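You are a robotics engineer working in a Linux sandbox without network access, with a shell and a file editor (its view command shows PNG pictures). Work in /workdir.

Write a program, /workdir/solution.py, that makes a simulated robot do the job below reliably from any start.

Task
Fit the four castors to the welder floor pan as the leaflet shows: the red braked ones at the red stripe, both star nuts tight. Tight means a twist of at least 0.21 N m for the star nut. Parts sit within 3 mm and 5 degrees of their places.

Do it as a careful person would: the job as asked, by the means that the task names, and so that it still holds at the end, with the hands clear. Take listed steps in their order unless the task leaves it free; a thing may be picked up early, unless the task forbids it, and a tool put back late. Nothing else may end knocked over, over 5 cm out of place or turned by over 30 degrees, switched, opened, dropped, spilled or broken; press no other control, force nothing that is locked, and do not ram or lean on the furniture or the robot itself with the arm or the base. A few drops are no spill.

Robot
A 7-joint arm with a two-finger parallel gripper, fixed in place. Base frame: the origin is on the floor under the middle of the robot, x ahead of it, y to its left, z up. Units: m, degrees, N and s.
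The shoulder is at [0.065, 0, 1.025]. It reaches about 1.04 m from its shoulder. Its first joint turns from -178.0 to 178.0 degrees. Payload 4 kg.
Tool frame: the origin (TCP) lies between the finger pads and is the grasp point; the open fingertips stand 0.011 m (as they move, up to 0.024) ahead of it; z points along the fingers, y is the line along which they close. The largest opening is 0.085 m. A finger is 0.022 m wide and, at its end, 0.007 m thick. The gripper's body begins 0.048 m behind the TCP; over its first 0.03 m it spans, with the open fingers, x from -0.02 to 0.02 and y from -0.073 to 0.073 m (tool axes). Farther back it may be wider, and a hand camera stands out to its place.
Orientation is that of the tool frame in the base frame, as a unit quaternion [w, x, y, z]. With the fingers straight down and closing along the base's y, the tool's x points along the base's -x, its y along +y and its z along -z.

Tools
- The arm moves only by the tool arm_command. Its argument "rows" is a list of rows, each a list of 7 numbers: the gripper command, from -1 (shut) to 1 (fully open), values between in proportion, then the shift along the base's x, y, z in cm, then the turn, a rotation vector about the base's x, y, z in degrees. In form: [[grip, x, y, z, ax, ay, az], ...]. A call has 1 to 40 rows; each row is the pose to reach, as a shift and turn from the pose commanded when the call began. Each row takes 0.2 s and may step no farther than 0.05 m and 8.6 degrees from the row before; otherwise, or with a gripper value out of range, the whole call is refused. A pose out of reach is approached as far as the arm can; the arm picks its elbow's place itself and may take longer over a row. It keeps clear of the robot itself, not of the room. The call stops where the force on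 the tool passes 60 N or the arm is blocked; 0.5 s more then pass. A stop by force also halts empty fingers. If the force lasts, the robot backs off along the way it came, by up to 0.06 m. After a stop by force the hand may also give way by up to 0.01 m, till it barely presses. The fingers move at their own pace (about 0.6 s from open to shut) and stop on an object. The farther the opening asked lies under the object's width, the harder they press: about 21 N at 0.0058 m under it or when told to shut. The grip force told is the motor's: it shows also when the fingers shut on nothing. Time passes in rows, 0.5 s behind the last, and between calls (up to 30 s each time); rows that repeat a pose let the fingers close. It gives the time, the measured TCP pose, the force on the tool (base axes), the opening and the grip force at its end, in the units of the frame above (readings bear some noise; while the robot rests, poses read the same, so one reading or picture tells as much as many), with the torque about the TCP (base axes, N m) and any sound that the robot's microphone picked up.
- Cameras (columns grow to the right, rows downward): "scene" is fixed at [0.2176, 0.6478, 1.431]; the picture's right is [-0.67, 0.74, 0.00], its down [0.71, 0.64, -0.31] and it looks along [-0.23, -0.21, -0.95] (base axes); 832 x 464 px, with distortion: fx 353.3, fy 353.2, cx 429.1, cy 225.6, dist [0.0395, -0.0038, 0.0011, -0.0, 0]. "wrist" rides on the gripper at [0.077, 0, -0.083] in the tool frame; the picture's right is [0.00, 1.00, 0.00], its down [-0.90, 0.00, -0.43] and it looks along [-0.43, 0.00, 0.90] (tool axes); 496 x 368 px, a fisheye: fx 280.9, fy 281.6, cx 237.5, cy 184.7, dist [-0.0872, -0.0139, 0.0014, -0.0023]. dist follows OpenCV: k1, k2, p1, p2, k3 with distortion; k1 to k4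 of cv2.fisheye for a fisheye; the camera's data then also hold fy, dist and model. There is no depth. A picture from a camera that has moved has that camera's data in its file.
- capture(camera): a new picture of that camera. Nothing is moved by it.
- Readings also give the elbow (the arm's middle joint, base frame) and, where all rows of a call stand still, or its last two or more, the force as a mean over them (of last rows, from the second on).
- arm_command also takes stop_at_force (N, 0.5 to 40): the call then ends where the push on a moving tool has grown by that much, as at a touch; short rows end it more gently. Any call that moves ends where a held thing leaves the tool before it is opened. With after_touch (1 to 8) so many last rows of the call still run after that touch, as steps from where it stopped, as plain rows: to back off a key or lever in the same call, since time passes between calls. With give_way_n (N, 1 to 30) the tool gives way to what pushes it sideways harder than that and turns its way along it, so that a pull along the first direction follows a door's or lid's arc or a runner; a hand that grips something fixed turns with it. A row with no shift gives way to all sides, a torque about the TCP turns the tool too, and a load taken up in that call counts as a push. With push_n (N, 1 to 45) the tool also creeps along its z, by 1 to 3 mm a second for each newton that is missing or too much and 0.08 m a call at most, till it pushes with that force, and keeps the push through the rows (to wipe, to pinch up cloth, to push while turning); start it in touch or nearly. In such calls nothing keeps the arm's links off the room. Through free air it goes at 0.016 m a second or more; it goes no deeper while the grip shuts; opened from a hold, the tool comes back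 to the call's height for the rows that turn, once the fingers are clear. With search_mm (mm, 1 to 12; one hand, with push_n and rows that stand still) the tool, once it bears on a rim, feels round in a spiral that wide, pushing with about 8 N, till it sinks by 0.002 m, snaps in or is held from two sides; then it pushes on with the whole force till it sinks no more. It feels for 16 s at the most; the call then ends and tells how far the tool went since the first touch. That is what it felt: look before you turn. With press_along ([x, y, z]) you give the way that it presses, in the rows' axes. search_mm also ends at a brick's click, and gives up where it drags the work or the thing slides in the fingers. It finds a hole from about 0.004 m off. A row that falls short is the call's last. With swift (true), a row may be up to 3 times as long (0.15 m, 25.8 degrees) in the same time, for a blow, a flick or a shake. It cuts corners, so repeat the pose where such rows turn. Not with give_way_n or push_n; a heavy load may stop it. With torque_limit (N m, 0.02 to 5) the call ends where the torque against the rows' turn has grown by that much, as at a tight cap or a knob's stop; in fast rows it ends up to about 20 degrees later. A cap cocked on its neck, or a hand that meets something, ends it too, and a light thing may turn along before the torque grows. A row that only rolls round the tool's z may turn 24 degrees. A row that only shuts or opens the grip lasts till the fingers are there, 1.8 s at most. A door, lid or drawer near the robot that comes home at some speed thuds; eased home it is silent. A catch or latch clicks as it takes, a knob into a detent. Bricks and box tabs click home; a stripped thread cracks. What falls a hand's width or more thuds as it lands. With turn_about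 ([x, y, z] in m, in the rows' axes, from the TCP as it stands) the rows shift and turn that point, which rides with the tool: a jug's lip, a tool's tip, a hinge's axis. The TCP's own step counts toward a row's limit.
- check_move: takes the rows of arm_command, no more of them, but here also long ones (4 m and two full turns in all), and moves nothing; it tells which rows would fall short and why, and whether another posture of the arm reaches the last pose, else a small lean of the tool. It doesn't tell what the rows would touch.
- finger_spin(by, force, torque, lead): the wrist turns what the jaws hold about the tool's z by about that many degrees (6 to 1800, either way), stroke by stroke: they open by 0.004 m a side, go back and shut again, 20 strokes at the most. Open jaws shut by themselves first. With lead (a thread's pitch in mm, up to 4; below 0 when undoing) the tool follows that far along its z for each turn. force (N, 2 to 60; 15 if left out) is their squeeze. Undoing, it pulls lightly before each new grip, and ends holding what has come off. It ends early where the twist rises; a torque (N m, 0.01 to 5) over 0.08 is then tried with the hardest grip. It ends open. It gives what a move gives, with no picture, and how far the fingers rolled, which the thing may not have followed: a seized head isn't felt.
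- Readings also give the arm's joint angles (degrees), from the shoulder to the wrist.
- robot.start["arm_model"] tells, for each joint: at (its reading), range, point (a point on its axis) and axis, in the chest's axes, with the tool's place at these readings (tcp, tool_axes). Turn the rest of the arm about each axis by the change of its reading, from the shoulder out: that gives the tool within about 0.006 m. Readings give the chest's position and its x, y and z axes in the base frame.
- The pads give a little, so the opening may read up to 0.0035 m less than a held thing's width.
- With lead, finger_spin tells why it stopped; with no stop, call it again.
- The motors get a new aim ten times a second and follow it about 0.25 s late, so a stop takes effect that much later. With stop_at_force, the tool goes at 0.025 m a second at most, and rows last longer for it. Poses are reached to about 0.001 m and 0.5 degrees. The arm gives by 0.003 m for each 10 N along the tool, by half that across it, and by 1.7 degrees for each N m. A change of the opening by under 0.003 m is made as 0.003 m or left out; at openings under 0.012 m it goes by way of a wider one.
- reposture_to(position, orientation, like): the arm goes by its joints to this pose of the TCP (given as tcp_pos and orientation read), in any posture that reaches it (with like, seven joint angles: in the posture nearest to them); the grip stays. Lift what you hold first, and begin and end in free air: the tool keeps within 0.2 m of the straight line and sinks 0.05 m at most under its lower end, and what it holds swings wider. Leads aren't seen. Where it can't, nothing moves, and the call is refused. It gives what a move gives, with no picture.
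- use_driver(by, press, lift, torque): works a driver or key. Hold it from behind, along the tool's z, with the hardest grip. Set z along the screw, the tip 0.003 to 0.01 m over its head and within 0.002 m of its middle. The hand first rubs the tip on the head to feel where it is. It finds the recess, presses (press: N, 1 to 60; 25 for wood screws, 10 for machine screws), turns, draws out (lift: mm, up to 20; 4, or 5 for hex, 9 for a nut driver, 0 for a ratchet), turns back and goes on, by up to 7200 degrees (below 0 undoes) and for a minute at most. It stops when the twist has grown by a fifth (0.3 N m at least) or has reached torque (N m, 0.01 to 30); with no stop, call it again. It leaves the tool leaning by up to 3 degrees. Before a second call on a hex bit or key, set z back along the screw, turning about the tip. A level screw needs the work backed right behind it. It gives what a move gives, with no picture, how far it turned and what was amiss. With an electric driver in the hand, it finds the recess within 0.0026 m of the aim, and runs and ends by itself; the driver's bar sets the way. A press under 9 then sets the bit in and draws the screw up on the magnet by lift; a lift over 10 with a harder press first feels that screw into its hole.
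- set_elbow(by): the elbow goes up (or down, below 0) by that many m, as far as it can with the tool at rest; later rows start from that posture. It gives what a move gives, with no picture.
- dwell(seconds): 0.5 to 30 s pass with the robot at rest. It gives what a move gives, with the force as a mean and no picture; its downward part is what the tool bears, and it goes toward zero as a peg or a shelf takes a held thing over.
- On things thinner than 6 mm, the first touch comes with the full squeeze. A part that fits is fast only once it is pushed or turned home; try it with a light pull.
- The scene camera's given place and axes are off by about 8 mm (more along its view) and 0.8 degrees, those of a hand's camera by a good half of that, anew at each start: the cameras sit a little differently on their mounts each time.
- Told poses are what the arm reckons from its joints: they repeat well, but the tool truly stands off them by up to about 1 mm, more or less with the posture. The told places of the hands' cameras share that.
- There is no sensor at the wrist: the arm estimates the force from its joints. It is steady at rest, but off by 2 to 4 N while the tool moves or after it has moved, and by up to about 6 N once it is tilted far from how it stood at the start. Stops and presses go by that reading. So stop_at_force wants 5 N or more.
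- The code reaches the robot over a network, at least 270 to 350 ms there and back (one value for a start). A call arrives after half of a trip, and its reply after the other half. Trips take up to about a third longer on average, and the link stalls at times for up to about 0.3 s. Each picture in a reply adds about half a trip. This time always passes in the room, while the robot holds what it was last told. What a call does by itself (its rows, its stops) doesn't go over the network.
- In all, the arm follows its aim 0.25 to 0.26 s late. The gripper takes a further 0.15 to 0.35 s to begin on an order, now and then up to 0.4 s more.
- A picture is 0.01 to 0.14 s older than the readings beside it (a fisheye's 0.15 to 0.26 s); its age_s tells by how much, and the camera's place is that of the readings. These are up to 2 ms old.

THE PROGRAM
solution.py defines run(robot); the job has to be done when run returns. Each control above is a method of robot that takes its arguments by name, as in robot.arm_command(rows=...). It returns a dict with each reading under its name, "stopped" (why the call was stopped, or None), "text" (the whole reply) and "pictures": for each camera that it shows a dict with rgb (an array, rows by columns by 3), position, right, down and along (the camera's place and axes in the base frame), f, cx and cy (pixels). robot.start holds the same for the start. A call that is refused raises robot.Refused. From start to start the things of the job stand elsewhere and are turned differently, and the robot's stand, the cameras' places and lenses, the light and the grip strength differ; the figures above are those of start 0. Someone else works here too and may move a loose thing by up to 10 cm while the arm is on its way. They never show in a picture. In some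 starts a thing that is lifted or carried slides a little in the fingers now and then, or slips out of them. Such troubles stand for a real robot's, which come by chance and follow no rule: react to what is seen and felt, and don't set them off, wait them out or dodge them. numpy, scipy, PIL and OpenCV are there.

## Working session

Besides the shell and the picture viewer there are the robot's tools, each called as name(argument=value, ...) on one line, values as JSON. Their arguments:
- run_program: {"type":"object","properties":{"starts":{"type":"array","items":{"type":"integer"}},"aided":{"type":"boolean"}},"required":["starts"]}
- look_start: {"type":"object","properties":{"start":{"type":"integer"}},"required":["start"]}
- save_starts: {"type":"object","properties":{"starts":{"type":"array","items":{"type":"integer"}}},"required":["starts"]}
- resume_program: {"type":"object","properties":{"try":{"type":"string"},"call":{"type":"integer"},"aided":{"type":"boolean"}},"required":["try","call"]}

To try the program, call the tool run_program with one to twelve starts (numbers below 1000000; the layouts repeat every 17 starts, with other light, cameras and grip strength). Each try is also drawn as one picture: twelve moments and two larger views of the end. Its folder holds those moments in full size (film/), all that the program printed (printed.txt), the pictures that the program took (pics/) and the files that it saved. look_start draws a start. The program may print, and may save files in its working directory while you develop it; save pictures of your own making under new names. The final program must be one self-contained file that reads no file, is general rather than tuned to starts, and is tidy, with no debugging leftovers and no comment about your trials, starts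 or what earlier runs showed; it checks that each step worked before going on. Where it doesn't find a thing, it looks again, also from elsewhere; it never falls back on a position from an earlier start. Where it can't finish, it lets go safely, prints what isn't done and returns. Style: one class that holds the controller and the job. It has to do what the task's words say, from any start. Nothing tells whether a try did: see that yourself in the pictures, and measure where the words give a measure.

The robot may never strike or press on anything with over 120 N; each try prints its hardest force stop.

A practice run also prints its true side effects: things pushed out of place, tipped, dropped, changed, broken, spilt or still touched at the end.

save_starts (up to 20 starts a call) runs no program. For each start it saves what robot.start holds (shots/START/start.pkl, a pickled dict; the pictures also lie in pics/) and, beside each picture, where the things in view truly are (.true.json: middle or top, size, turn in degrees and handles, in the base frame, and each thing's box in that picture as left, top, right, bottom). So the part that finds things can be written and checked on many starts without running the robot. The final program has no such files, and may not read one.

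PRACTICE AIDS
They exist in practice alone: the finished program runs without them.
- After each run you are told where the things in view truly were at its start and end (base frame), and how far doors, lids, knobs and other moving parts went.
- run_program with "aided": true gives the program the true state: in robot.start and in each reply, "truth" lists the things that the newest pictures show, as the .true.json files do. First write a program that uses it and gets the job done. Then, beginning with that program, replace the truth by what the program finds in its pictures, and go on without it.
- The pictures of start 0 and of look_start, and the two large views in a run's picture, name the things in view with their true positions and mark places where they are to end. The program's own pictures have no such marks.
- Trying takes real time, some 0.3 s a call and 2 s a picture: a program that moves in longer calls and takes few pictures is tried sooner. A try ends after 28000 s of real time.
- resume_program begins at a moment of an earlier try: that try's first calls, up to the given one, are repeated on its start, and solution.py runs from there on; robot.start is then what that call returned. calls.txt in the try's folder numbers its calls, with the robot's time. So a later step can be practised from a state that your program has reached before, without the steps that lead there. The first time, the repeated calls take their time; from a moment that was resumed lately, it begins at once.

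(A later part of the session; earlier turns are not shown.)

View /workdir/tmp/m.png

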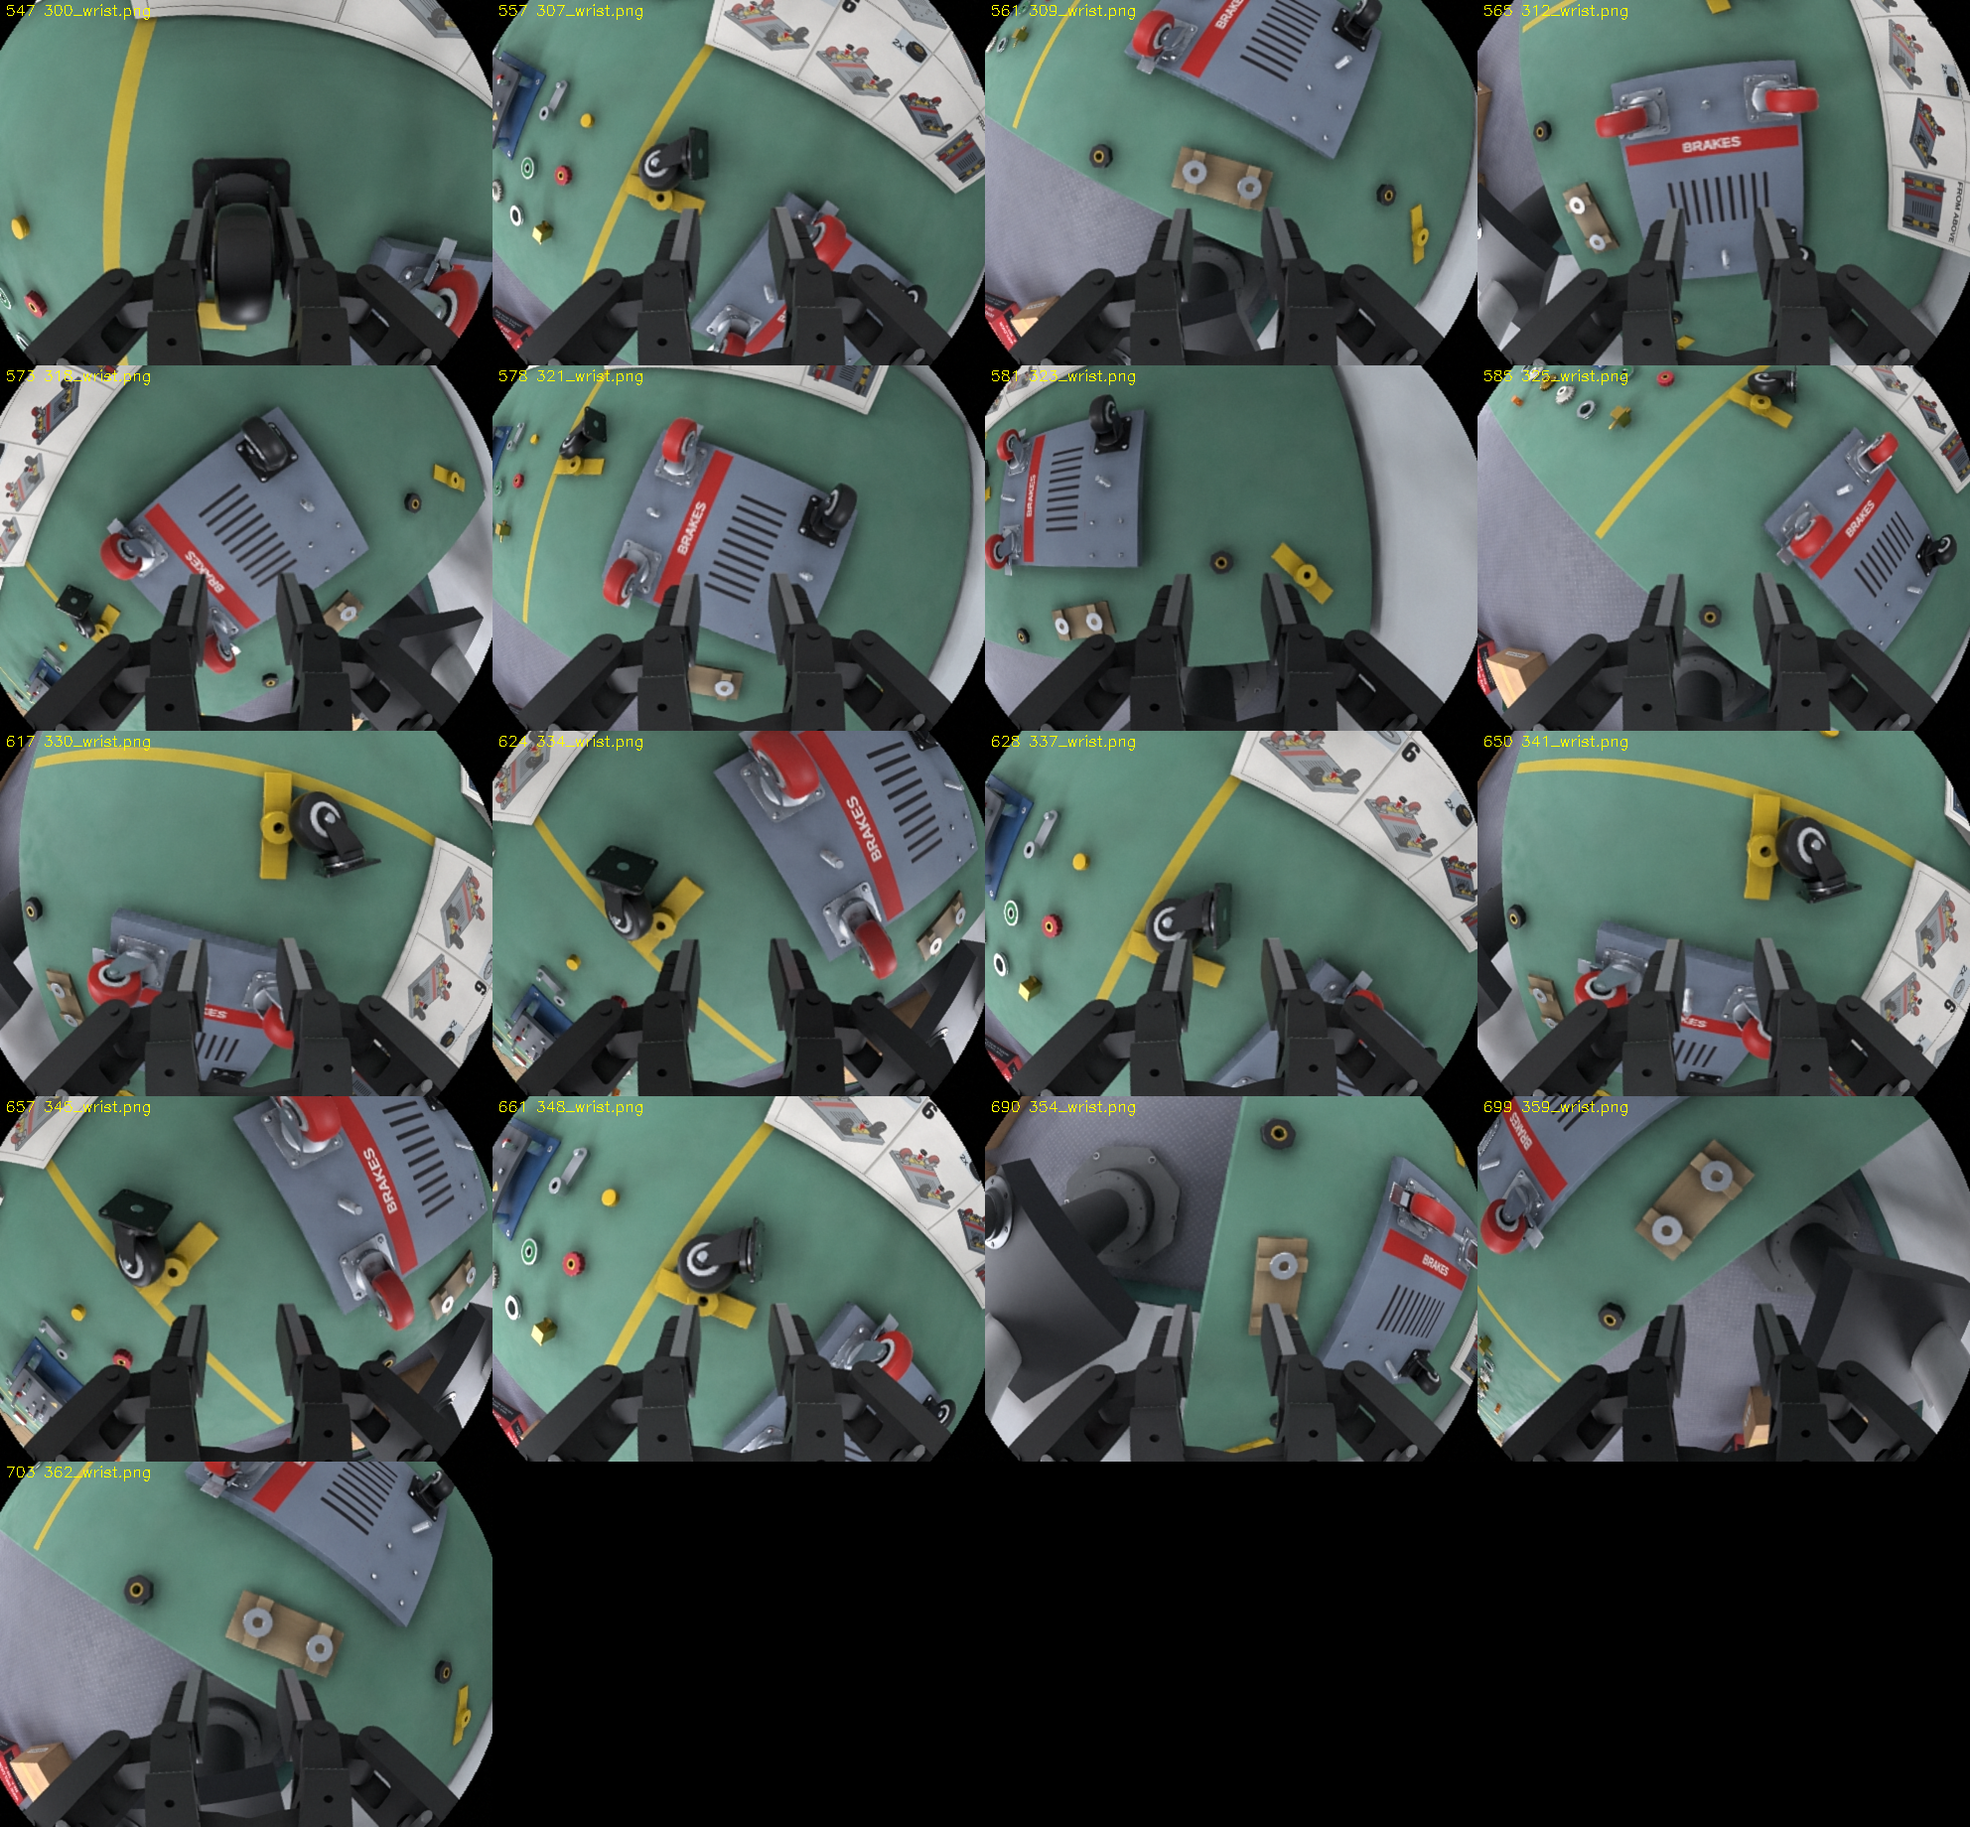

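View /workdir/runs/064_start256/film.png

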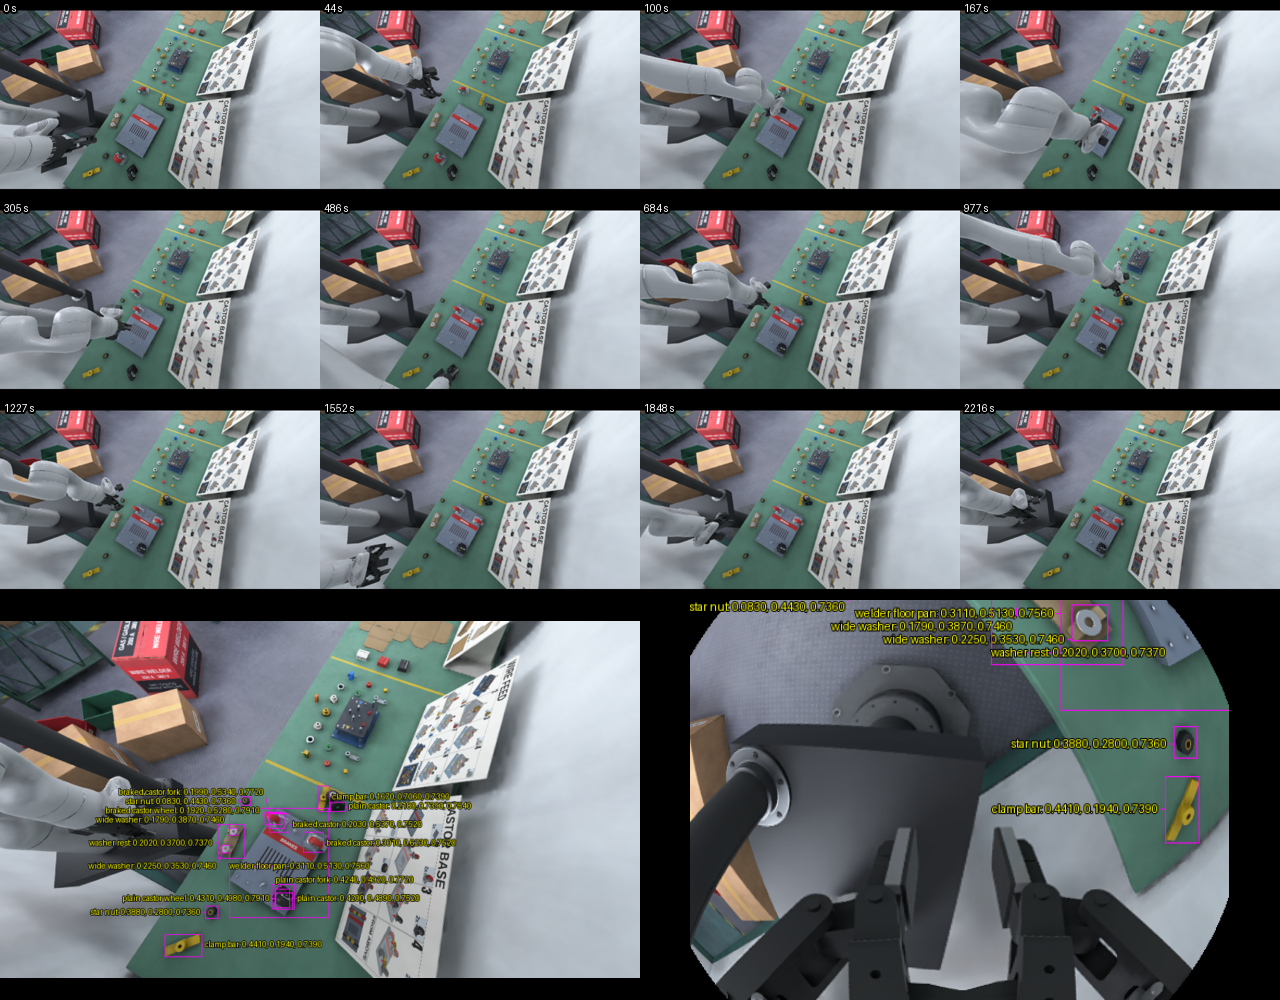

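```bash
cd /workdir; cat src/a_head.py | sed -n 1,340p
```

```text
"""Fits four castors to the welder floor pan, in the order of the leaflet.

Braked castors (at the red stripe), plain castors, clamp bars, washers, star nuts.
Things are found by matching solid models to colour maps and measured by fitting their
edges in the wrist camera, whose mount is first calibrated on the pan's markings.
Lengths are in m (shapes of parts in mm), angles in degrees, poses are 4 x 4 matrices.
"""
import itertools
from types import SimpleNamespace

import cv2
import numpy as np
from scipy import ndimage
from scipy.optimize import least_squares
from scipy.spatial.transform import Rotation

MM = 0.001
UP = np.array([0.0, 0.0, 1.0])

SHOULDER = np.array([0.065, 0.0, 1.025])
HAND_LENGTH = 0.3095                    # wrist centre to TCP
UPPER_ARM, FOREARM = 0.421, 0.314
WRIST_RANGE = (0.265, 0.722)            # usable distance of the wrist from the shoulder
TUCKED = 0.31                           # distance of the hand from the first joint with the upper arm upright
MOST_LEAN = 45                          # of the hand
LEAST_BEND = 10                         # of the wrist, which may flip over when it is straight
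CAMERA_IN_TOOL = np.array([0.077, 0.0, -0.083])
CAMERA_AXES = Rotation.from_euler("zy", [90, -25.5], degrees=True).as_matrix().T
FULL_OPENING = 0.085
BENCH_GUESS = 0.73                      # replaced by the measured height
CELL = 0.005                            # of the bench map, which spans the arm's reach
MAP_HALF = 1.1

PAN_TOP, STUD_TOP = 0.020, 0.053        # above the pan's foot
STUD_X, SEAT_Y = 0.090, 0.066           # the stripe is at the pan's -x end
PLATE, BAR, BOSS, WASHER, NUT = 0.0025, 0.004, 0.017, 0.002, 0.013
REST_TOP, REST_SPAN = 0.015, 0.029
PIN = 0.006
MOST_TILT = 120                         # of a fallen part
PITCH, THREAD = 0.00125, 0.0075         # of the studs; a nut runs down by the thread's length

TONES = ("shade", "warmth", "blueness")
TONE_MIX = np.array([(1 / 3, 1 / 3, 1 / 3), (1.3, -1.3, 0), (0, -1.3, 1.3)])
CASTORS = ("braked castor", "plain castor")
ORDER = CASTORS + ("clamp bar", "washer", "star nut")
FORK, WHEEL, TREAD, PLATE_SIDE = 0.030, 0.020, 0.0497, 0.050    # widths by which a castor may be held
WIDTHS = {"clamp bar": 0.026, "washer": 0.024, "star nut": 0.0275}
PLAY = 0.016                            # extra opening with which the fingers pass a part
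NUT_PLAY = 0.012                        # the same between two strokes on a nut
HOVER = 0.055                           # height over a grasp from which the part is measured
TURN_STEP = 7.5                         # the most that the hand turns in a row
SWEEP = 45                              # of a stroke on a nut; longer ones drag the pan along
TIGHT = 0.21                            # N m
BAR_DRAG = 1.0                          # tightening drags a bar round by about this much
RUN_DOWN, MOST_STROKES = 46, 86         # strokes on a nut before it can be tight, and in all
CRUISE = 0.10                           # a height over the bench that clears all the parts
CLEARANCE = 0.025                       # between a carried part and what it passes over
SAG = 0.015                             # a castor can slide this much farther down in the fingers than other parts
LEAST_DETAIL = 2e5                      # pixels per square metre in which parts can be made out
MOST_COST = 30.0                        # of a way to handle a part that is still worth trying
MOST_STEPS, MOST_SETBACKS = 70, 14


# ---------------------------------------------------------------- geometry

def frame(position=(0, 0, 0), yaw=0.0, pitch=0.0, roll=0.0):
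    pose = np.eye(4)
    pose[:3, :3] = Rotation.from_euler("ZYX", [yaw, pitch, roll], degrees=True).as_matrix()
    pose[:3, 3] = position
    return pose


def tool_frame(position, heading, lean=0.0, roll=0.0):
    """Fingers down, camera behind the heading; lean tips the wrist towards the heading, roll to the side."""
    return frame(position, heading, roll=roll) @ frame(pitch=180.0 + lean)


def shifted(pose, by):
    return frame(by) @ pose


def place(pose, points):
    return points @ pose[:3, :3].T + pose[:3, 3]


def yaw_of(pose):
    return np.degrees(np.arctan2(-pose[0, 1], pose[1, 1]))


def lean_of(tool):
    return np.degrees(np.arctan2(tool[2, 0], -tool[2, 2]))


def tilt_of(pose):
    return np.degrees(np.arccos(np.clip(pose[2, 2], -1, 1)))


def wrap(angle, period=360.0):
    return (angle + period / 2) % period - period / 2


def direction(angle):
    return np.array([np.cos(np.radians(angle)), np.sin(np.radians(angle)), 0.0])


def azimuth(position):
    return np.degrees(np.arctan2(position[1] - SHOULDER[1], position[0] - SHOULDER[0]))


def radius(position):
    return np.hypot(position[0] - SHOULDER[0], position[1] - SHOULDER[1])


def apart(one, other):
    return np.linalg.norm(one[:2, 3] - other[:2, 3])


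def ramp(value, zero, one):
    return np.clip((value - zero) / (one - zero), 0, 1)


def rating(entry):
    """The score or the cost with which a tuple begins."""
    return entry[0]


def fingertip(opening):
    """How far the fingertips stand ahead of the TCP."""
    return 0.057 * np.sqrt(1 - (opening / 0.114 - 0.103) ** 2) - 0.0327


# ---------------------------------------------------------------- shapes (given in mm)

def box(xs, ys, zs):
    return np.array(list(itertools.product(xs, ys, zs)), float) * MM


def lattice(xs, ys, zs, step=8):
    return box(*(np.linspace(a, b, int(np.ceil((b - a) / step)) + 1) for a, b in (xs, ys, zs)))


def drum(size, zs, x=0, y=0):
    turn = np.radians(np.arange(0, 360, 18))
    return np.array([(x + size * np.cos(a), y + size * np.sin(a), z) for a in turn for z in zs]) * MM


def axle_drum(size, ys):
    return drum(size, ys, 14, 41)[:, [0, 2, 1]]


def rim(size, zs, x=0, y=0, inward=False, count=32):
    """Edge samples round a circle: x, y, outward normal, lower and upper height."""
    turn = np.arange(count) * 2 * np.pi / count
    sign = -1 if inward else 1
    return np.array([((x + size * np.cos(a)) * MM, (y + size * np.sin(a)) * MM,
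                      sign * np.cos(a), sign * np.sin(a), zs[0] * MM, zs[1] * MM) for a in turn])


def border(xs, ys, zs, step, corner):
    """Edge samples along a rectangle, without its corners."""
    def along(a, b):
        count = max(1, int((b - a - 2 * corner) / step))
        return a + corner + (np.arange(count) + 0.5) * (b - a - 2 * corner) / count
    rows = [(x, y, 0, n) for y, n in zip(ys, (-1, 1)) for x in along(*xs)]
    rows += [(x, y, n, 0) for x, n in zip(xs, (-1, 1)) for y in along(*ys)]
    return np.array([(x * MM, y * MM, nx, ny, zs[0] * MM, zs[1] * MM) for x, y, nx, ny in rows])


def castor_model(body, tyre, pedal):
    """x runs along the trail, from the middle of the plate's underside."""
    corners = list(itertools.product((-20, 20), repeat=2))
    plate = np.vstack([drum(5, (0, PLATE / MM), x, y) for x, y in corners])
    base = [(body, plate), (body, drum(18, (3, 11)))] + [(body, box((20, 48), (-9.5, 9.5), (10, 13)))] * pedal
    legs = [np.vstack([box((-12, 14), ys, (11,)), axle_drum(7, ys)]) for ys in ((-14, -11), (11, 14))]
    pieces = base + [("any", leg) for leg in legs]
    pieces += [(tyre, np.vstack([axle_drum(23.5, (-10, 10)), axle_drum(25, (-4, 4))]))]
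    for side, leg in zip((-1, 1), legs):
        pieces += [("any", axle_drum(15, (10 * side,)), (0, side, 0)), ("any", leg, (0, side, 0))]
    pieces += [(*piece, -UP) for piece in base]
    edges = [border((-25, 25), (-25, 25), (0, PLATE / MM), 1.2, 5)]
    edges += [rim(3, (0, PLATE / MM), x, y, inward=True, count=14) for x, y in corners]
    edges += [rim(5, (0, PLATE / MM), x, y, count=24)[[k + 2, k + 3, k + 4]]
              for (x, y), k in zip(corners, (12, 6, 18, 0))]
    return SimpleNamespace(pieces=pieces, edges=np.vstack(edges), key=tyre, heart=(0.014, 0, 0.041), key_z=0.048,
                           blob=0.018, period=360, height=0.066, screens=slice(1, None),
                           rests=[(0, 0), (69, 0), (-108, 0), (0, 98), (0, -98)])


def all_models():
    """Each model has coloured convex pieces in the order of drawing, edge samples, a key colour (in a blob of
    a certain size, at key_z), a heart, the period of its turn, the pieces that may screen its edges, and the
    pitch and roll of the ways in which it may come to rest."""
    stripe, slot_x = ((-57.95, -34.92), (-95.07, 95.07)), (-9.2, 46.48)
    slots = [(slot_x, (13.34 * k - 0.94, 13.34 * k + 3.62)) for k in range(-4, 5)]
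    top = (PAN_TOP / MM,) * 2
    pan = SimpleNamespace(
        pieces=[("grey", box((-130, 130), (-100, 100), (0, top[0]))), ("red", box(*stripe, top))]
        + [("any", box(slot_x, (-55, 58), top))]
        + [("any", drum(4, (top[0], STUD_TOP / MM), x)) for x in (-STUD_X / MM, STUD_X / MM)],
        edges=np.vstack([border((-130, 130), (-100, 100), (0, top[0]), 6, 3), border(*stripe, top, 4, 2)]
                        + [border(*slot, top, 7, 2) for slot in slots]),
        key="red", heart=(0, 0, PAN_TOP), key_z=PAN_TOP, blob=0.02, period=360, height=PAN_TOP, screens=slice(3, 5))
    bar = SimpleNamespace(
        pieces=[("yellow", box((-45.5, 45.5), (-11, 11), (0, 4))), ("yellow", drum(13, (0, 17))),
                ("dark", drum(3.6, (17,)), UP), ("dark", drum(3.6, (0,)), -UP)],
        edges=np.vstack([border((-45.5, 45.5), (-11, 11), (0, 4), 1.5, 1), rim(4.4, (17, 17), inward=True),
                         rim(13, (17, 17))]),
        key="yellow", heart=(0, 0, 0.0085), key_z=0.008, blob=0.022, period=180, height=BOSS, screens=slice(1, 2),
        rests=[(0, 0), (0, 90)])
    rest = SimpleNamespace(
        pieces=[("wood", box((-50, 50), (-22, 22), (0, 5)))]
        + [("wood", box((x - 6, x + 6), (-22, 22), (5, 15))) for x in (-29, 29)]
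        + [("any", drum(13, (16,), x)) for x in (-29, 29)],
        edges=border((-50, 50), (-22, 22), (0, 5), 2, 1),
        key="wood", heart=(0, 0, 0.006), key_z=0.006, blob=0.03, period=180, height=REST_TOP, screens=slice(0))
    washer = SimpleNamespace(
        pieces=[("grey", drum(12, (0, 2)))],
        edges=np.vstack([rim(12, (0, 2), count=64), rim(4.47, (0, 2), inward=True, count=24)]),
        key="grey", heart=(0, 0, 0.001), period=0, height=WASHER, screens=slice(0))
    nut = SimpleNamespace(
        pieces=[("dark", drum(13.4, (0, 13))), ("brass", drum(6.3, (13,)), UP), ("any", drum(4.6, (13,)), UP)],
        edges=np.vstack([rim(6.27, (13, 13), count=40), rim(4.18, (13, 13), inward=True, count=24)]),
        key="knob", heart=(0, 0, 0.0065), key_z=0.011, blob=0.022, period=0, height=NUT, screens=slice(0),
        rests=[(0, 0), (0, 90)])
    return {"pan": pan, "braked castor": castor_model("grey", "red", True),
            "plain castor": castor_model("dark", "dark", False), "clamp bar": bar,
            "washer rest": rest, "washer": washer, "star nut": nut}


MODELS = all_models()


def hand_points(opening):
    """Points that fill the hand, the camera and the wrist with some room to spare, in the tool's frame."""
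    half, tip = opening / MM / 2, fingertip(opening) / MM
    finger = np.vstack([lattice((-11, 11), (half, half + 8), (tip - 38, tip)),
                        lattice((-11, 11), (half, half + 15), (tip - 40, tip - 18)),
                        lattice((-19, 19), (half, half + 33), (-75, tip - 36))])
    upper = [((-58, 40), (-40, 40), (-115, -75)), ((62, 98), (-22, 22), (-105, -75)),
             ((-45, 80), (-45, 45), (-160, -125)), ((-65, 65), (-65, 65), (-370, -220))]
    return np.vstack([finger, finger * (1, -1, 1), lattice((-20, 20), (-45, 45), (-78, -48))]
                     + [lattice(*ranges, step=22) for ranges in upper])


def hand_solids(opening):
    """The hand as the wrist camera sees it, in the tool's frame."""
    half, tip = opening / MM / 2, fingertip(opening) / MM
    link = [lattice((-12, 12), (half + 10, half + 33), (tip - 52, tip - 45)), lattice((-14, 14), (20, 73), (-100, -95))]
    finger = [lattice((-11, 11), (half, half + 8), (tip - 38, tip)), np.vstack(link),
              lattice((-11, 11), (half, half + 11), (tip - 50, tip - 24)),
              lattice((-19, 19), (half, half + 18), (-90, tip - 47))]
    return finger + [piece * (1, -1, 1) for piece in finger] + [box((-20, 20), (-45, 45), (-90, -62))]


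# ---------------------------------------------------------------- pictures

def project(view, points):
    """Pixel places of points in the base frame."""
    seen = (points - view.position) @ view.axes.T
    x, y, z = seen[..., 0], seen[..., 1], seen[..., 2]
    k = view.dist
    if view.fisheye:
        r = np.hypot(x, y) + 1e-12
        angle = np.minimum(np.arctan2(r, z), 1.3)
        scale = angle * np.polyval([k[3], k[2], k[1], k[0], 1], angle ** 2) / r
        x, y = x * scale, y * scale
    else:
        x, y = np.clip(x / np.maximum(z, 1e-3), -2.2, 2.2), np.clip(y / np.maximum(z, 1e-3), -2.2, 2.2)
        r2 = x * x + y * y
        scale = np.polyval([k[4], k[1], k[0], 1], r2)
        x, y = (x * scale + 2 * k[2] * x * y + k[3] * (r2 + 2 * x * x),
                y * scale + k[2] * (r2 + 2 * y * y) + 2 * k[3] * x * y)
    return np.stack([view.focal[0] * x + view.centre[0], view.focal[1] * y + view.centre[1]], -1)


def sample(image, pixels, how=cv2.INTER_LINEAR):
    pixels = pixels.astype(np.float32)
    return cv2.remap(image, pixels[..., 0], pixels[..., 1], how)


def remount(view, mount):
    """Sets the camera's place from its told place and the error of its mount."""
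    view.position = view.told_position + mount[:3] @ view.told_axes
    view.axes = Rotation.from_rotvec(mount[3:]).as_matrix() @ view.told_axes


def clear_pixels(view):
    """1 where the picture shows the room, 0 at the hand and outside the lens."""
    clear = np.ones(view.rgb.shape[:2], np.uint8)
    if view.fisheye:
        rows, columns = np.indices(clear.shape)
        clear[np.hypot(columns - view.centre[0], rows - view.centre[1]) > 0.88 * view.focal[0]] = 0
        clear[cover(view, [place(view.tool, piece) for piece in hand_solids(view.opening)]) > 0] = 0
    return cv2.erode(clear, np.ones((5, 5), np.uint8), borderValue=0).astype(np.float32)


def bench_colour(rgb):
    """Log colour of the green bench, or None if too little of it shows."""
    r, g, b = np.moveaxis(np.log(cv2.blur(rgb, (3, 3)) + 4.0), -1, 0)
    green = (2 * g - r - b > 0.28) & (g - r > 0.15) & (g - b > -0.05) & (g > 3.7)
    return np.array([np.median(c[green]) for c in (r, g, b)]) if green.mean() > 0.02 else None


def colour_maps(rgb, bench):
    """How well each pixel fits each colour (0 to 1), and its tones, with the bench as the reference."""
    logs = np.log(cv2.GaussianBlur(rgb.astype(np.float32), (0, 0), 0.6) + 4) - np.float32(bench + [0.31, 0, 0.13])
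    r, g, b = np.moveaxis(logs, -1, 0)
    green = ramp(g - r, 0.12, 0.2) * ramp(g - b, -0.03, 0.04) * ramp(g - b, 0.5, 0.35) * ramp(g, -1.0, -0.7)
    light = logs.max(-1) - cv2.blur(green * g, (61, 61)) / (cv2.blur(green, (61, 61)) + 0.02)
    dark = ramp(light, -0.3, -0.6) * (1 - green)
    red = ramp(r - g, 0.35, 0.65) * ramp(g - b, 0.7, 0.45)
    yellow = ramp(g - b, 0.45, 0.7) * ramp(r - g, 0.6, 0.4)
    grey = (1 - green) * ramp(light, -0.75, -0.45) * ramp(r - b, 0.25, 0.12)
    wood = ramp(r - b, 0.15, 0.27) * ramp(g - b, 0.6, 0.42) * ramp(r - g, 0.45, 0.3) * ramp(g - b, 0.05, 0.13)
    brass = ramp(r - b, 0.1, 0.35) * ramp(r - g, 0.6, 0.4) * ramp(light, -0.9, -0.6)
    r, g, b = np.moveaxis(np.sqrt((rgb + 4.0) / np.exp(bench)).astype(np.float32), -1, 0)
    dusky = (1 - green) * (1 - red) * (1 - yellow) * ramp(light, -0.05, -0.4)
    return {"green": green, "red": red, "yellow": yellow, "grey": grey, "wood": wood, "brass": brass,
            "dark": dark * (1 - red), "knob": np.maximum(dark * (1 - red), brass),
            "shiny": 1 - 0.3 * green, "dusky": dusky,
            "shade": (r + g + b) / 3, "warmth": 1.3 * (r - g), "blueness": 1.3 * (b - g)}


def level_grid(middle, z, cells, step):
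    """Points of a level square; the first index runs along y, the second along x."""
    x, y = np.meshgrid(*[np.arange(-cells, cells + 1) * step] * 2)
    return np.stack([middle[0] + x, middle[1] + y, np.full_like(x, z)], -1)


def sharpness(view, points):
    """The weight of a view at these points: pixels per area of a level surface."""
    rays = view.position - points
    return view.focal[0] ** 2 * np.maximum(rays[..., 2], 0) / np.linalg.norm(rays, axis=-1) ** 3


def draw(view, model, pose, middle, cells, step):
    """The model's pieces as the view would show them on a level grid round the middle."""
    canvas = np.zeros((2 * cells + 1,) * 2, np.uint8)
    for number, (_, points, *facing) in enumerate(model.pieces, 1):
        if facing and (pose[:3, :3] @ facing[0]) @ (view.position - pose[:3, 3]) < 0.015:
```

```bash
cd /workdir; cat src/a_head.py | sed -n 340,672p
```

```text
        if facing and (pose[:3, :3] @ facing[0]) @ (view.position - pose[:3, 3]) < 0.015:
            continue
        rays = place(pose, points) - view.position
        flat = view.position[:2] + rays[:, :2] * ((middle[2] - view.position[2]) / rays[:, 2:]) - middle[:2]
        outline = cv2.convexHull(np.rint((flat / step + cells) * 16).astype(np.int32))
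        cv2.fillConvexPoly(canvas, outline, number, shift=4)
    return canvas


def match(views, model, poses, span, step, shown=0.5):
    """The best of the poses, each shifted by up to span, and how well it fits (up to 1).

    The score sinks where the views show less than the given share of the model."""
    names = [piece[0] for piece in model.pieces]
    colours = sorted(set(names) - {"any"})
    slots = np.array([-1] + [colours.index(n) if n != "any" else -1 for n in names])
    middle, slack = np.mean([heart_of(model, pose) for pose in poses], 0), int(round(span / step))
    extent = max(np.hypot(*piece[1][:, :2].T).max() for piece in model.pieces)
    cells = int((1.1 * extent + 0.8 * model.height) / step) + 4
    grid = level_grid(middle, middle[2], cells + slack, step)
    halo = np.ones((2 * max(2, int(0.003 / step)) + 1,) * 2, np.uint8)
    layers = []
    for view in views:
        pixels = project(view, grid)
        clear = sample(view.clear, pixels)
        maps = [sample(view.maps[c], pixels) for c in colours]
        own = np.max([m for c, m in zip(colours, maps) if c in (names[0], model.key) and c != "shiny"], 0)
        signed = np.dstack([(2 * m - 1) * clear for m in maps + [1 - own]])
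        layers.append((view, signed, clear, sharpness(view, middle)))
    best = (-1.0, poses[0])
    for pose in poses:
        total, seen = 0.0, 0.0
        for view, signed, clear, weight in layers:
            canvas = draw(view, model, pose, middle, cells, step)
            near = cv2.dilate(canvas, halo)
            x, y, wide, high = cv2.boundingRect(near)
            parts = [slots[canvas] == k for k in range(len(colours))] + [(near > 0) & (canvas == 0)]
            template = np.dstack(parts)[y:y + high, x:x + wide].astype(np.float32)
            shares = np.sqrt(template.sum((0, 1)) + 1)
            template /= shares * shares.sum()
            window = np.s_[y:y + high + 2 * slack, x:x + wide + 2 * slack]
            total = total + weight * cv2.matchTemplate(signed[window], template, cv2.TM_CCORR)
            seen = seen + weight * cv2.matchTemplate(clear[window], template.sum(-1), cv2.TM_CCORR)
        scores = total / np.maximum(seen, shown * sum(layer[3] for layer in layers))
        row, column = np.unravel_index(np.argmax(scores), scores.shape)
        if scores[row, column] > best[0]:
            best = (float(scores[row, column]), shifted(pose, [(column - slack) * step, (row - slack) * step, 0]))
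    return best


def heart_of(model, pose):
    return place(pose, np.array(model.heart))


def foot_of(model, pose):
    return np.vstack(solids(model, pose))[:, 2].min()


def turns_of(pose, angles):
    return [frame(pose[:3, 3], angle) @ shifted(pose, -pose[:3, 3]) for angle in angles]


def best_views(views, point, count):
    """The views that show the point best."""
    patch = level_grid(point, point[2], 2, 0.012)
    worth = [sample(v.clear, project(v, patch)).mean() ** 3 * sharpness(v, point) for v in views]
    order = np.argsort(worth)[::-1][:count]
    return [views[k] for k in order if worth[k] > 0.15 * max(worth)]


def recognise(views, model, pose, span):
    """Matches a model of unknown turn near a place: coarsely, then finely."""
    step = 0.005 if model is MODELS["pan"] else model.blob / 9 if model.period else 0.001
    _, pose = match(views, model, turns_of(pose, np.arange(0, model.period or 1, 10)), span, step)
    return match(views, model, turns_of(pose, np.arange(-8, 9, 2) if model.period else [0]), 3 * step, step / 2)


def identify(views, model, spot, floors):
    """Matches a part that may lie anyhow near a spot: first its ways to rest, then any height and tilt."""
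    laxer = {"grey": "shiny", "dark": "dusky"}
    pieces = [(laxer.get(colour, colour), *rest) for colour, *rest in model.pieces]
    model = SimpleNamespace(**{**vars(model), "pieces": pieces, "key": laxer.get(model.key, model.key)})
    tries = []
    for floor, (pitch, roll) in itertools.product(floors, model.rests):
        pose = frame(spot, 0, pitch, roll) @ frame(np.negative(model.heart))
        pose = shifted(pose, (floor - foot_of(model, pose)) * UP)
        yaws = range(0, 360, 15) if model.period or roll else [0]
        poses = [frame(spot, yaw) @ shifted(pose, -spot) for yaw in yaws]
        tries.append(match(views, model, poses, 0.042, model.blob / 10, 0.7))
    tries.sort(key=rating, reverse=True)
    return max((refine(views, model, pose, min(floors)) for _, pose in tries[:3]), key=rating)


def refine(views, model, pose, floor):
    """Climbs to the best match above the floor by ever smaller changes of height and turn."""
    for size in (1, 1, 1, 1, 0.5, 0.5, 0.5, 0.25, 0.25):
        heart = heart_of(model, pose)
        steps = np.vstack([np.zeros(4), np.eye(4), -np.eye(4)]) * size * (0.004, 8, 8, 8)
        poses = [frame(heart + rise * UP, *turn) @ shifted(pose, -heart) for rise, *turn in steps]
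        poses = [shifted(other, max(0, floor - 0.002 - foot_of(model, other)) * UP) for other in poses
                 if tilt_of(other) < MOST_TILT]
        score, pose = match(views, model, poses, 0.004, model.blob / 22, 0.7)
    return score, pose


def edge_points(view, model, pose):
    """The model's edge samples as the view shows them, in the model's frame.

    Of a wall that faces the camera, the upper or the lower edge may show: both are listed, as twins."""
    x, y, nx, ny, low, high = model.edges.T
    eye = place(np.linalg.inv(pose), view.position)
    low = np.where(nx * (eye[0] - x) + ny * (eye[1] - y) > 0, low, high)
    upper, lower, walls = np.c_[x, y, high], np.c_[x, y, low], np.flatnonzero(low < high)
    numbers = np.r_[np.arange(len(x)), walls]
    return np.vstack([upper, lower[walls]]), np.vstack([lower, upper[walls]]), numbers


def find_edges(view, model, pose, span):
    """For each edge sample, the nearest strong colour step across it, within span pixels."""
    points, twins, numbers = edge_points(view, model, pose)
    normals = np.c_[model.edges[numbers, 2:4], 0 * numbers]
    pixels = project(view, place(pose, points))
    along = project(view, place(pose, points + 1e-4 * np.cross(UP, normals))) - pixels
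    along /= np.linalg.norm(along, axis=1, keepdims=True)
    across = np.c_[-along[:, 1], along[:, 0]]
    offsets = np.arange(-span - 1.5, span + 1.55, 0.25)
    line = pixels[:, None] + across[:, None] * offsets[None, :, None]
    profile = sum(sample(view.light, line + k * along[:, None], cv2.INTER_CUBIC) for k in (-1, 0, 1)) / 3
    profile = profile / (profile.mean(1, keepdims=True).clip(0) + 0.15) ** 0.65 @ TONE_MIX.T * 0.38
    steps = np.linalg.norm(profile[:, 8:] - profile[:, :-8], axis=-1)
    offsets = offsets[4:-4]
    peak = np.argmax((steps * np.exp(-0.5 * (offsets / (1.2 * span)) ** 2))[:, 2:-2], 1) + 2
    before, at, after = (steps[np.arange(len(peak)), peak + k] for k in (-2, 0, 2))
    bend = np.minimum(before - 2 * at + after, -1e-6)
    offset = offsets[peak] + 0.5 * np.clip(0.5 * (before - after) / bend, -1, 1)
    shown = sample(view.clear, line).min(1) > 0.5
    for screen in solids(model, pose)[model.screens]:
        higher = screen[:, 2].max() - pose[2, 3] > points[:, 2] + 0.002
        for probe in (points + 0.0012 * normals, points + 0.0002 * normals):
            shown &= ~higher | (sample(cover(view, [screen]), project(view, place(pose, probe))[None])[0] < 0.5)
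    good = shown & (at > 0.06) & (at >= before) & (at >= after)
    return SimpleNamespace(view=view, points=np.stack([points[good], twins[good]]), across=across[good],
                           pixels=(pixels + across * offset[:, None])[good], weights=ramp(at[good], 0.0, 0.25),
                           numbers=numbers[good], shown=len(set(numbers[shown])))


def edge_errors(found, pose):
    own, twin = ((project(found.view, place(pose, found.points)) - found.pixels) * found.across).sum(-1)
    return np.where(np.abs(own) < np.abs(twin), own, twin) * found.weights


def cover(view, pieces):
    """1 where the view shows any of the given point sets' hulls."""
    canvas = np.zeros(view.rgb.shape[:2], np.uint8)
    for points in pieces:
        cv2.fillConvexPoly(canvas, cv2.convexHull(np.rint(project(view, points)).astype(np.int32)), 1)
    return canvas.astype(np.float32)


def solids(model, pose):
    return [place(pose, piece[1]) for piece in model.pieces]


def without(view, pieces):
    """The view with these solids blanked out."""
    return SimpleNamespace(**{**vars(view), "clear": view.clear * outside(view, pieces)})


def bleached(view, pieces, level):
    """The view with every colour's share set to a level where these solids are."""
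    free = outside(view, pieces)
    maps = {colour: level + free * (share - level) for colour, share in view.maps.items()}
    return SimpleNamespace(**{**vars(view), "maps": maps})


def outside(view, pieces):
    return 1 - cv2.dilate(cover(view, pieces), np.ones((5, 5), np.uint8))


def nudged(pose, change):
    """The pose moved (m) and turned (radians) in its own axes."""
    step = frame(change[:3])
    step[:3, :3] = Rotation.from_rotvec(change[3:]).as_matrix()
    return pose @ step


def fit(views, model, pose, spread, spans=(4, 2.5, 1.5, 1.2)):
    """Fits a model's edges; spread is the doubt about x, y, z (mm) and the three turns (degrees).

    Gives the pose, the share of the edge samples in view that agree with it, and the strength of these."""
    spread = np.r_[np.multiply(spread[:3], MM), np.radians(spread[3:])]
    change = np.zeros(6)
    for span in spans:
        now = nudged(pose, change * spread)
        found = [find_edges(view, model, now, span) for view in views]

        def errors(values):
            tried = nudged(pose, values * spread)
            pixels = np.concatenate([edge_errors(f, tried) for f in found]) / (0.3 * span)
            return np.r_[0.5 * np.sign(pixels) * np.sqrt(np.log1p(pixels ** 2)), values]
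        change = least_squares(errors, change, max_nfev=25).x
    pose = nudged(pose, change * spread)
    strengths = np.zeros((len(found), len(model.edges)))
    for row, f in zip(strengths, found):
        np.maximum.at(row, f.numbers, f.weights * (np.abs(edge_errors(f, pose)) < 0.8 * f.weights))
    return pose, np.count_nonzero(strengths) / max(1, sum(f.shown for f in found)), np.sum(strengths ** 2)


def fit_level(view, model, pose, doubt, turn):
    """Fits a part that lies level at a known height, from ever more turned guesses; doubt in mm, turn in degrees."""
    spread = (doubt, doubt, 0.02, 0.02, 0.02, turn if model.period else 0.02)
    guesses = turns_of(pose, sorted(range(-42, 43, 6), key=abs) if model.period else [0])
    others = (fit([view], model, guess, spread) for guess in guesses)
    return bettered(fit([view], model, pose, spread, (2.5, 1.5, 1.2)), others, 0.65)


def bettered(first, others, enough):
    """The first fit, unless another is clearly stronger; no more are made once enough of the edges agree."""
    best = first
    while best[1] < enough and (other := next(others, None)):
        if other[1] > 0.6 * first[1] and other[2] > best[2]:
            best = other
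    return best if best[2] > 1.2 * first[2] + 5 else first


def make_view(picture, opening, mount, bench):
    """A picture with its camera's data, its colour maps and the tool pose that goes with it."""
    u, _, v = np.linalg.svd(np.array([picture["right"], picture["down"], picture["along"]], float))
    view = SimpleNamespace(
        rgb=picture["rgb"], tool=frame(picture["position"]), opening=opening, told_axes=u @ v,
        told_position=np.array(picture["position"], float), fisheye=picture.get("model") == "fisheye",
        focal=(picture["f"], picture.get("fy", picture["f"])), centre=(picture["cx"], picture["cy"]),
        dist=np.array(picture.get("dist", np.zeros(5)), float))
    view.tool[:3, :3] = view.told_axes.T @ CAMERA_AXES
    view.tool = view.tool @ frame(-CAMERA_IN_TOOL)
    remount(view, mount)
    view.clear = clear_pixels(view)
    view.maps = colour_maps(view.rgb, bench)
    view.light = np.float32(np.minimum(view.rgb / np.exp(bench), 2.2) ** 1.4)   # so scaled, blur hardly shifts edges
    return view


def bench_grid(z):
    return level_grid(SHOULDER, z, round(MAP_HALF / CELL), CELL)


def distances(point):
    """A bench map of the distances from a point."""
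    return np.linalg.norm(bench_grid(0)[..., :2] - point[:2], axis=-1)


def cells_of(points):
    """Columns and rows of points in the bench map."""
    return np.rint((points[..., :2] - SHOULDER[:2] + MAP_HALF) / CELL).clip(0, 2 * MAP_HALF / CELL).astype(np.int32)


def at_cells(chart, points):
    cells = cells_of(points)
    return chart[cells[..., 1], cells[..., 0]]


def grown(chart, by):
    size = 2 * round(by / CELL) + 1
    return cv2.dilate(chart, cv2.getStructuringElement(cv2.MORPH_ELLIPSE, (size, size)))


def relief(pieces):
    """A bench map of the heights of the solids' tops; 0 where there is none."""
    chart = np.zeros((2 * round(MAP_HALF / CELL) + 1,) * 2, np.float32)
    for points in sorted((p for p in pieces if np.ptp(p[:, 2]) > 1e-6), key=lambda p: p[:, 2].max()):
        cv2.fillConvexPoly(chart, cv2.convexHull(cells_of(points)), float(points[:, 2].max()))
    return chart


def bench_colours(views, z):
    """Maps of where some view shows the bench's green, and of where it is bare: green or its yellow line."""
    pixels = [project(view, bench_grid(z)) for view in views]
    green, yellow = (np.max([sample(v.maps[c] * v.clear, p) for v, p in zip(views, pixels)], 0) > 0.6
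                     for c in ("green", "yellow"))
    green = ndimage.binary_opening(green, iterations=2)
    return green, ndimage.binary_opening(ndimage.binary_closing(green | yellow), iterations=2)


def bench_plan(green, z):
    """Maps of the bench's top and of what lies past its ends, and the way across it."""
    grid = bench_grid(z)
    labels = ndimage.label(ndimage.binary_dilation(green, iterations=4))[0] * green
    spots = grid[labels == np.argmax(np.bincount(labels[green]))] - SHOULDER

    def near_edge(angle):
        counts, depths = np.histogram(spots @ direction(angle), np.arange(0.05, 0.6, 0.002))
        steps = ndimage.gaussian_filter1d(counts.astype(float), 2.5, order=1)
        return steps.max(), depths[steps.argmax()], angle
    _, depth, angle = max(map(near_edge, np.arange(0.25, 360, 0.5)))
    across, along = direction(angle), direction(angle + 90)
    lengthwise, (first, last) = (grid - SHOULDER) @ along, np.percentile(spots @ along, [0.5, 99.5])
    ends = (lengthwise < first - 0.005) | (lengthwise > last + 0.005)
    return SimpleNamespace(top=~ends & ((grid - SHOULDER) @ across > depth - 0.005), ends=ends, across=across)


def mosaic(views, colour, grid):
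    """A colour's map on a grid of points, each view weighted by its sharpness."""
    total, seen = 0.0, 1e-6
    for view in views:
        pixels = project(view, grid)
        weight = sample(view.clear, pixels) * sharpness(view, grid) ** 2
        total, seen = total + weight * sample(view.maps[colour], pixels), seen + weight
    return (total / seen).astype(np.float32)


def rings(views, middle, span):
    """Places round a middle and level with it where a washer seems to lie, each with its score, the best first."""
    grid = level_grid(middle, middle[2] + WASHER, round(span / MM) + 15, MM)
    tones = np.dstack([mosaic(views, colour, grid) for colour in TONES])
    grey, scores = mosaic(views, "grey", grid), 0
    for angle in range(0, 360, 15):
        offsets = [np.rint(size * direction(angle)[:2]).astype(int) for size in (2, 7, 10, 14)]
        steps = np.linalg.norm(np.diff([np.roll(tones, offset, (0, 1)) for offset in offsets], axis=0), axis=-1)
        scores += ramp(np.minimum(steps[0], steps[2]) - steps[1], -0.02, 0.06) * np.roll(grey, offsets[1], (0, 1)) / 24
    scores = cv2.GaussianBlur(scores, (0, 0), 1.5)
    peaks = (scores == ndimage.maximum_filter(scores, 21)) & (scores > 0.2) & (np.abs(grid - middle).max(-1) <= span)
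    return sorted(zip(scores[peaks], map(frame, grid[peaks] - WASHER * UP)), key=rating, reverse=True)


def candidates(views, model, z, where, count, doubt=0.0):
    """Places where the model's key colour is densest, less the doubt about each."""
    grid, size = bench_grid(z + model.key_z), model.blob / CELL
    share = mosaic(views, model.key, grid)
    dense = cv2.GaussianBlur(share, (0, 0), 0.4 * size) - 0.8 * cv2.GaussianBlur(share, (0, 0), 2.0 * size)
    peaks = (dense == ndimage.maximum_filter(dense, 7)) & (dense > 0.15) & where
    order = np.argsort((doubt - dense)[peaks])[:count]
    return [frame(point - model.key_z * UP) for point in grid[peaks][order]]
```

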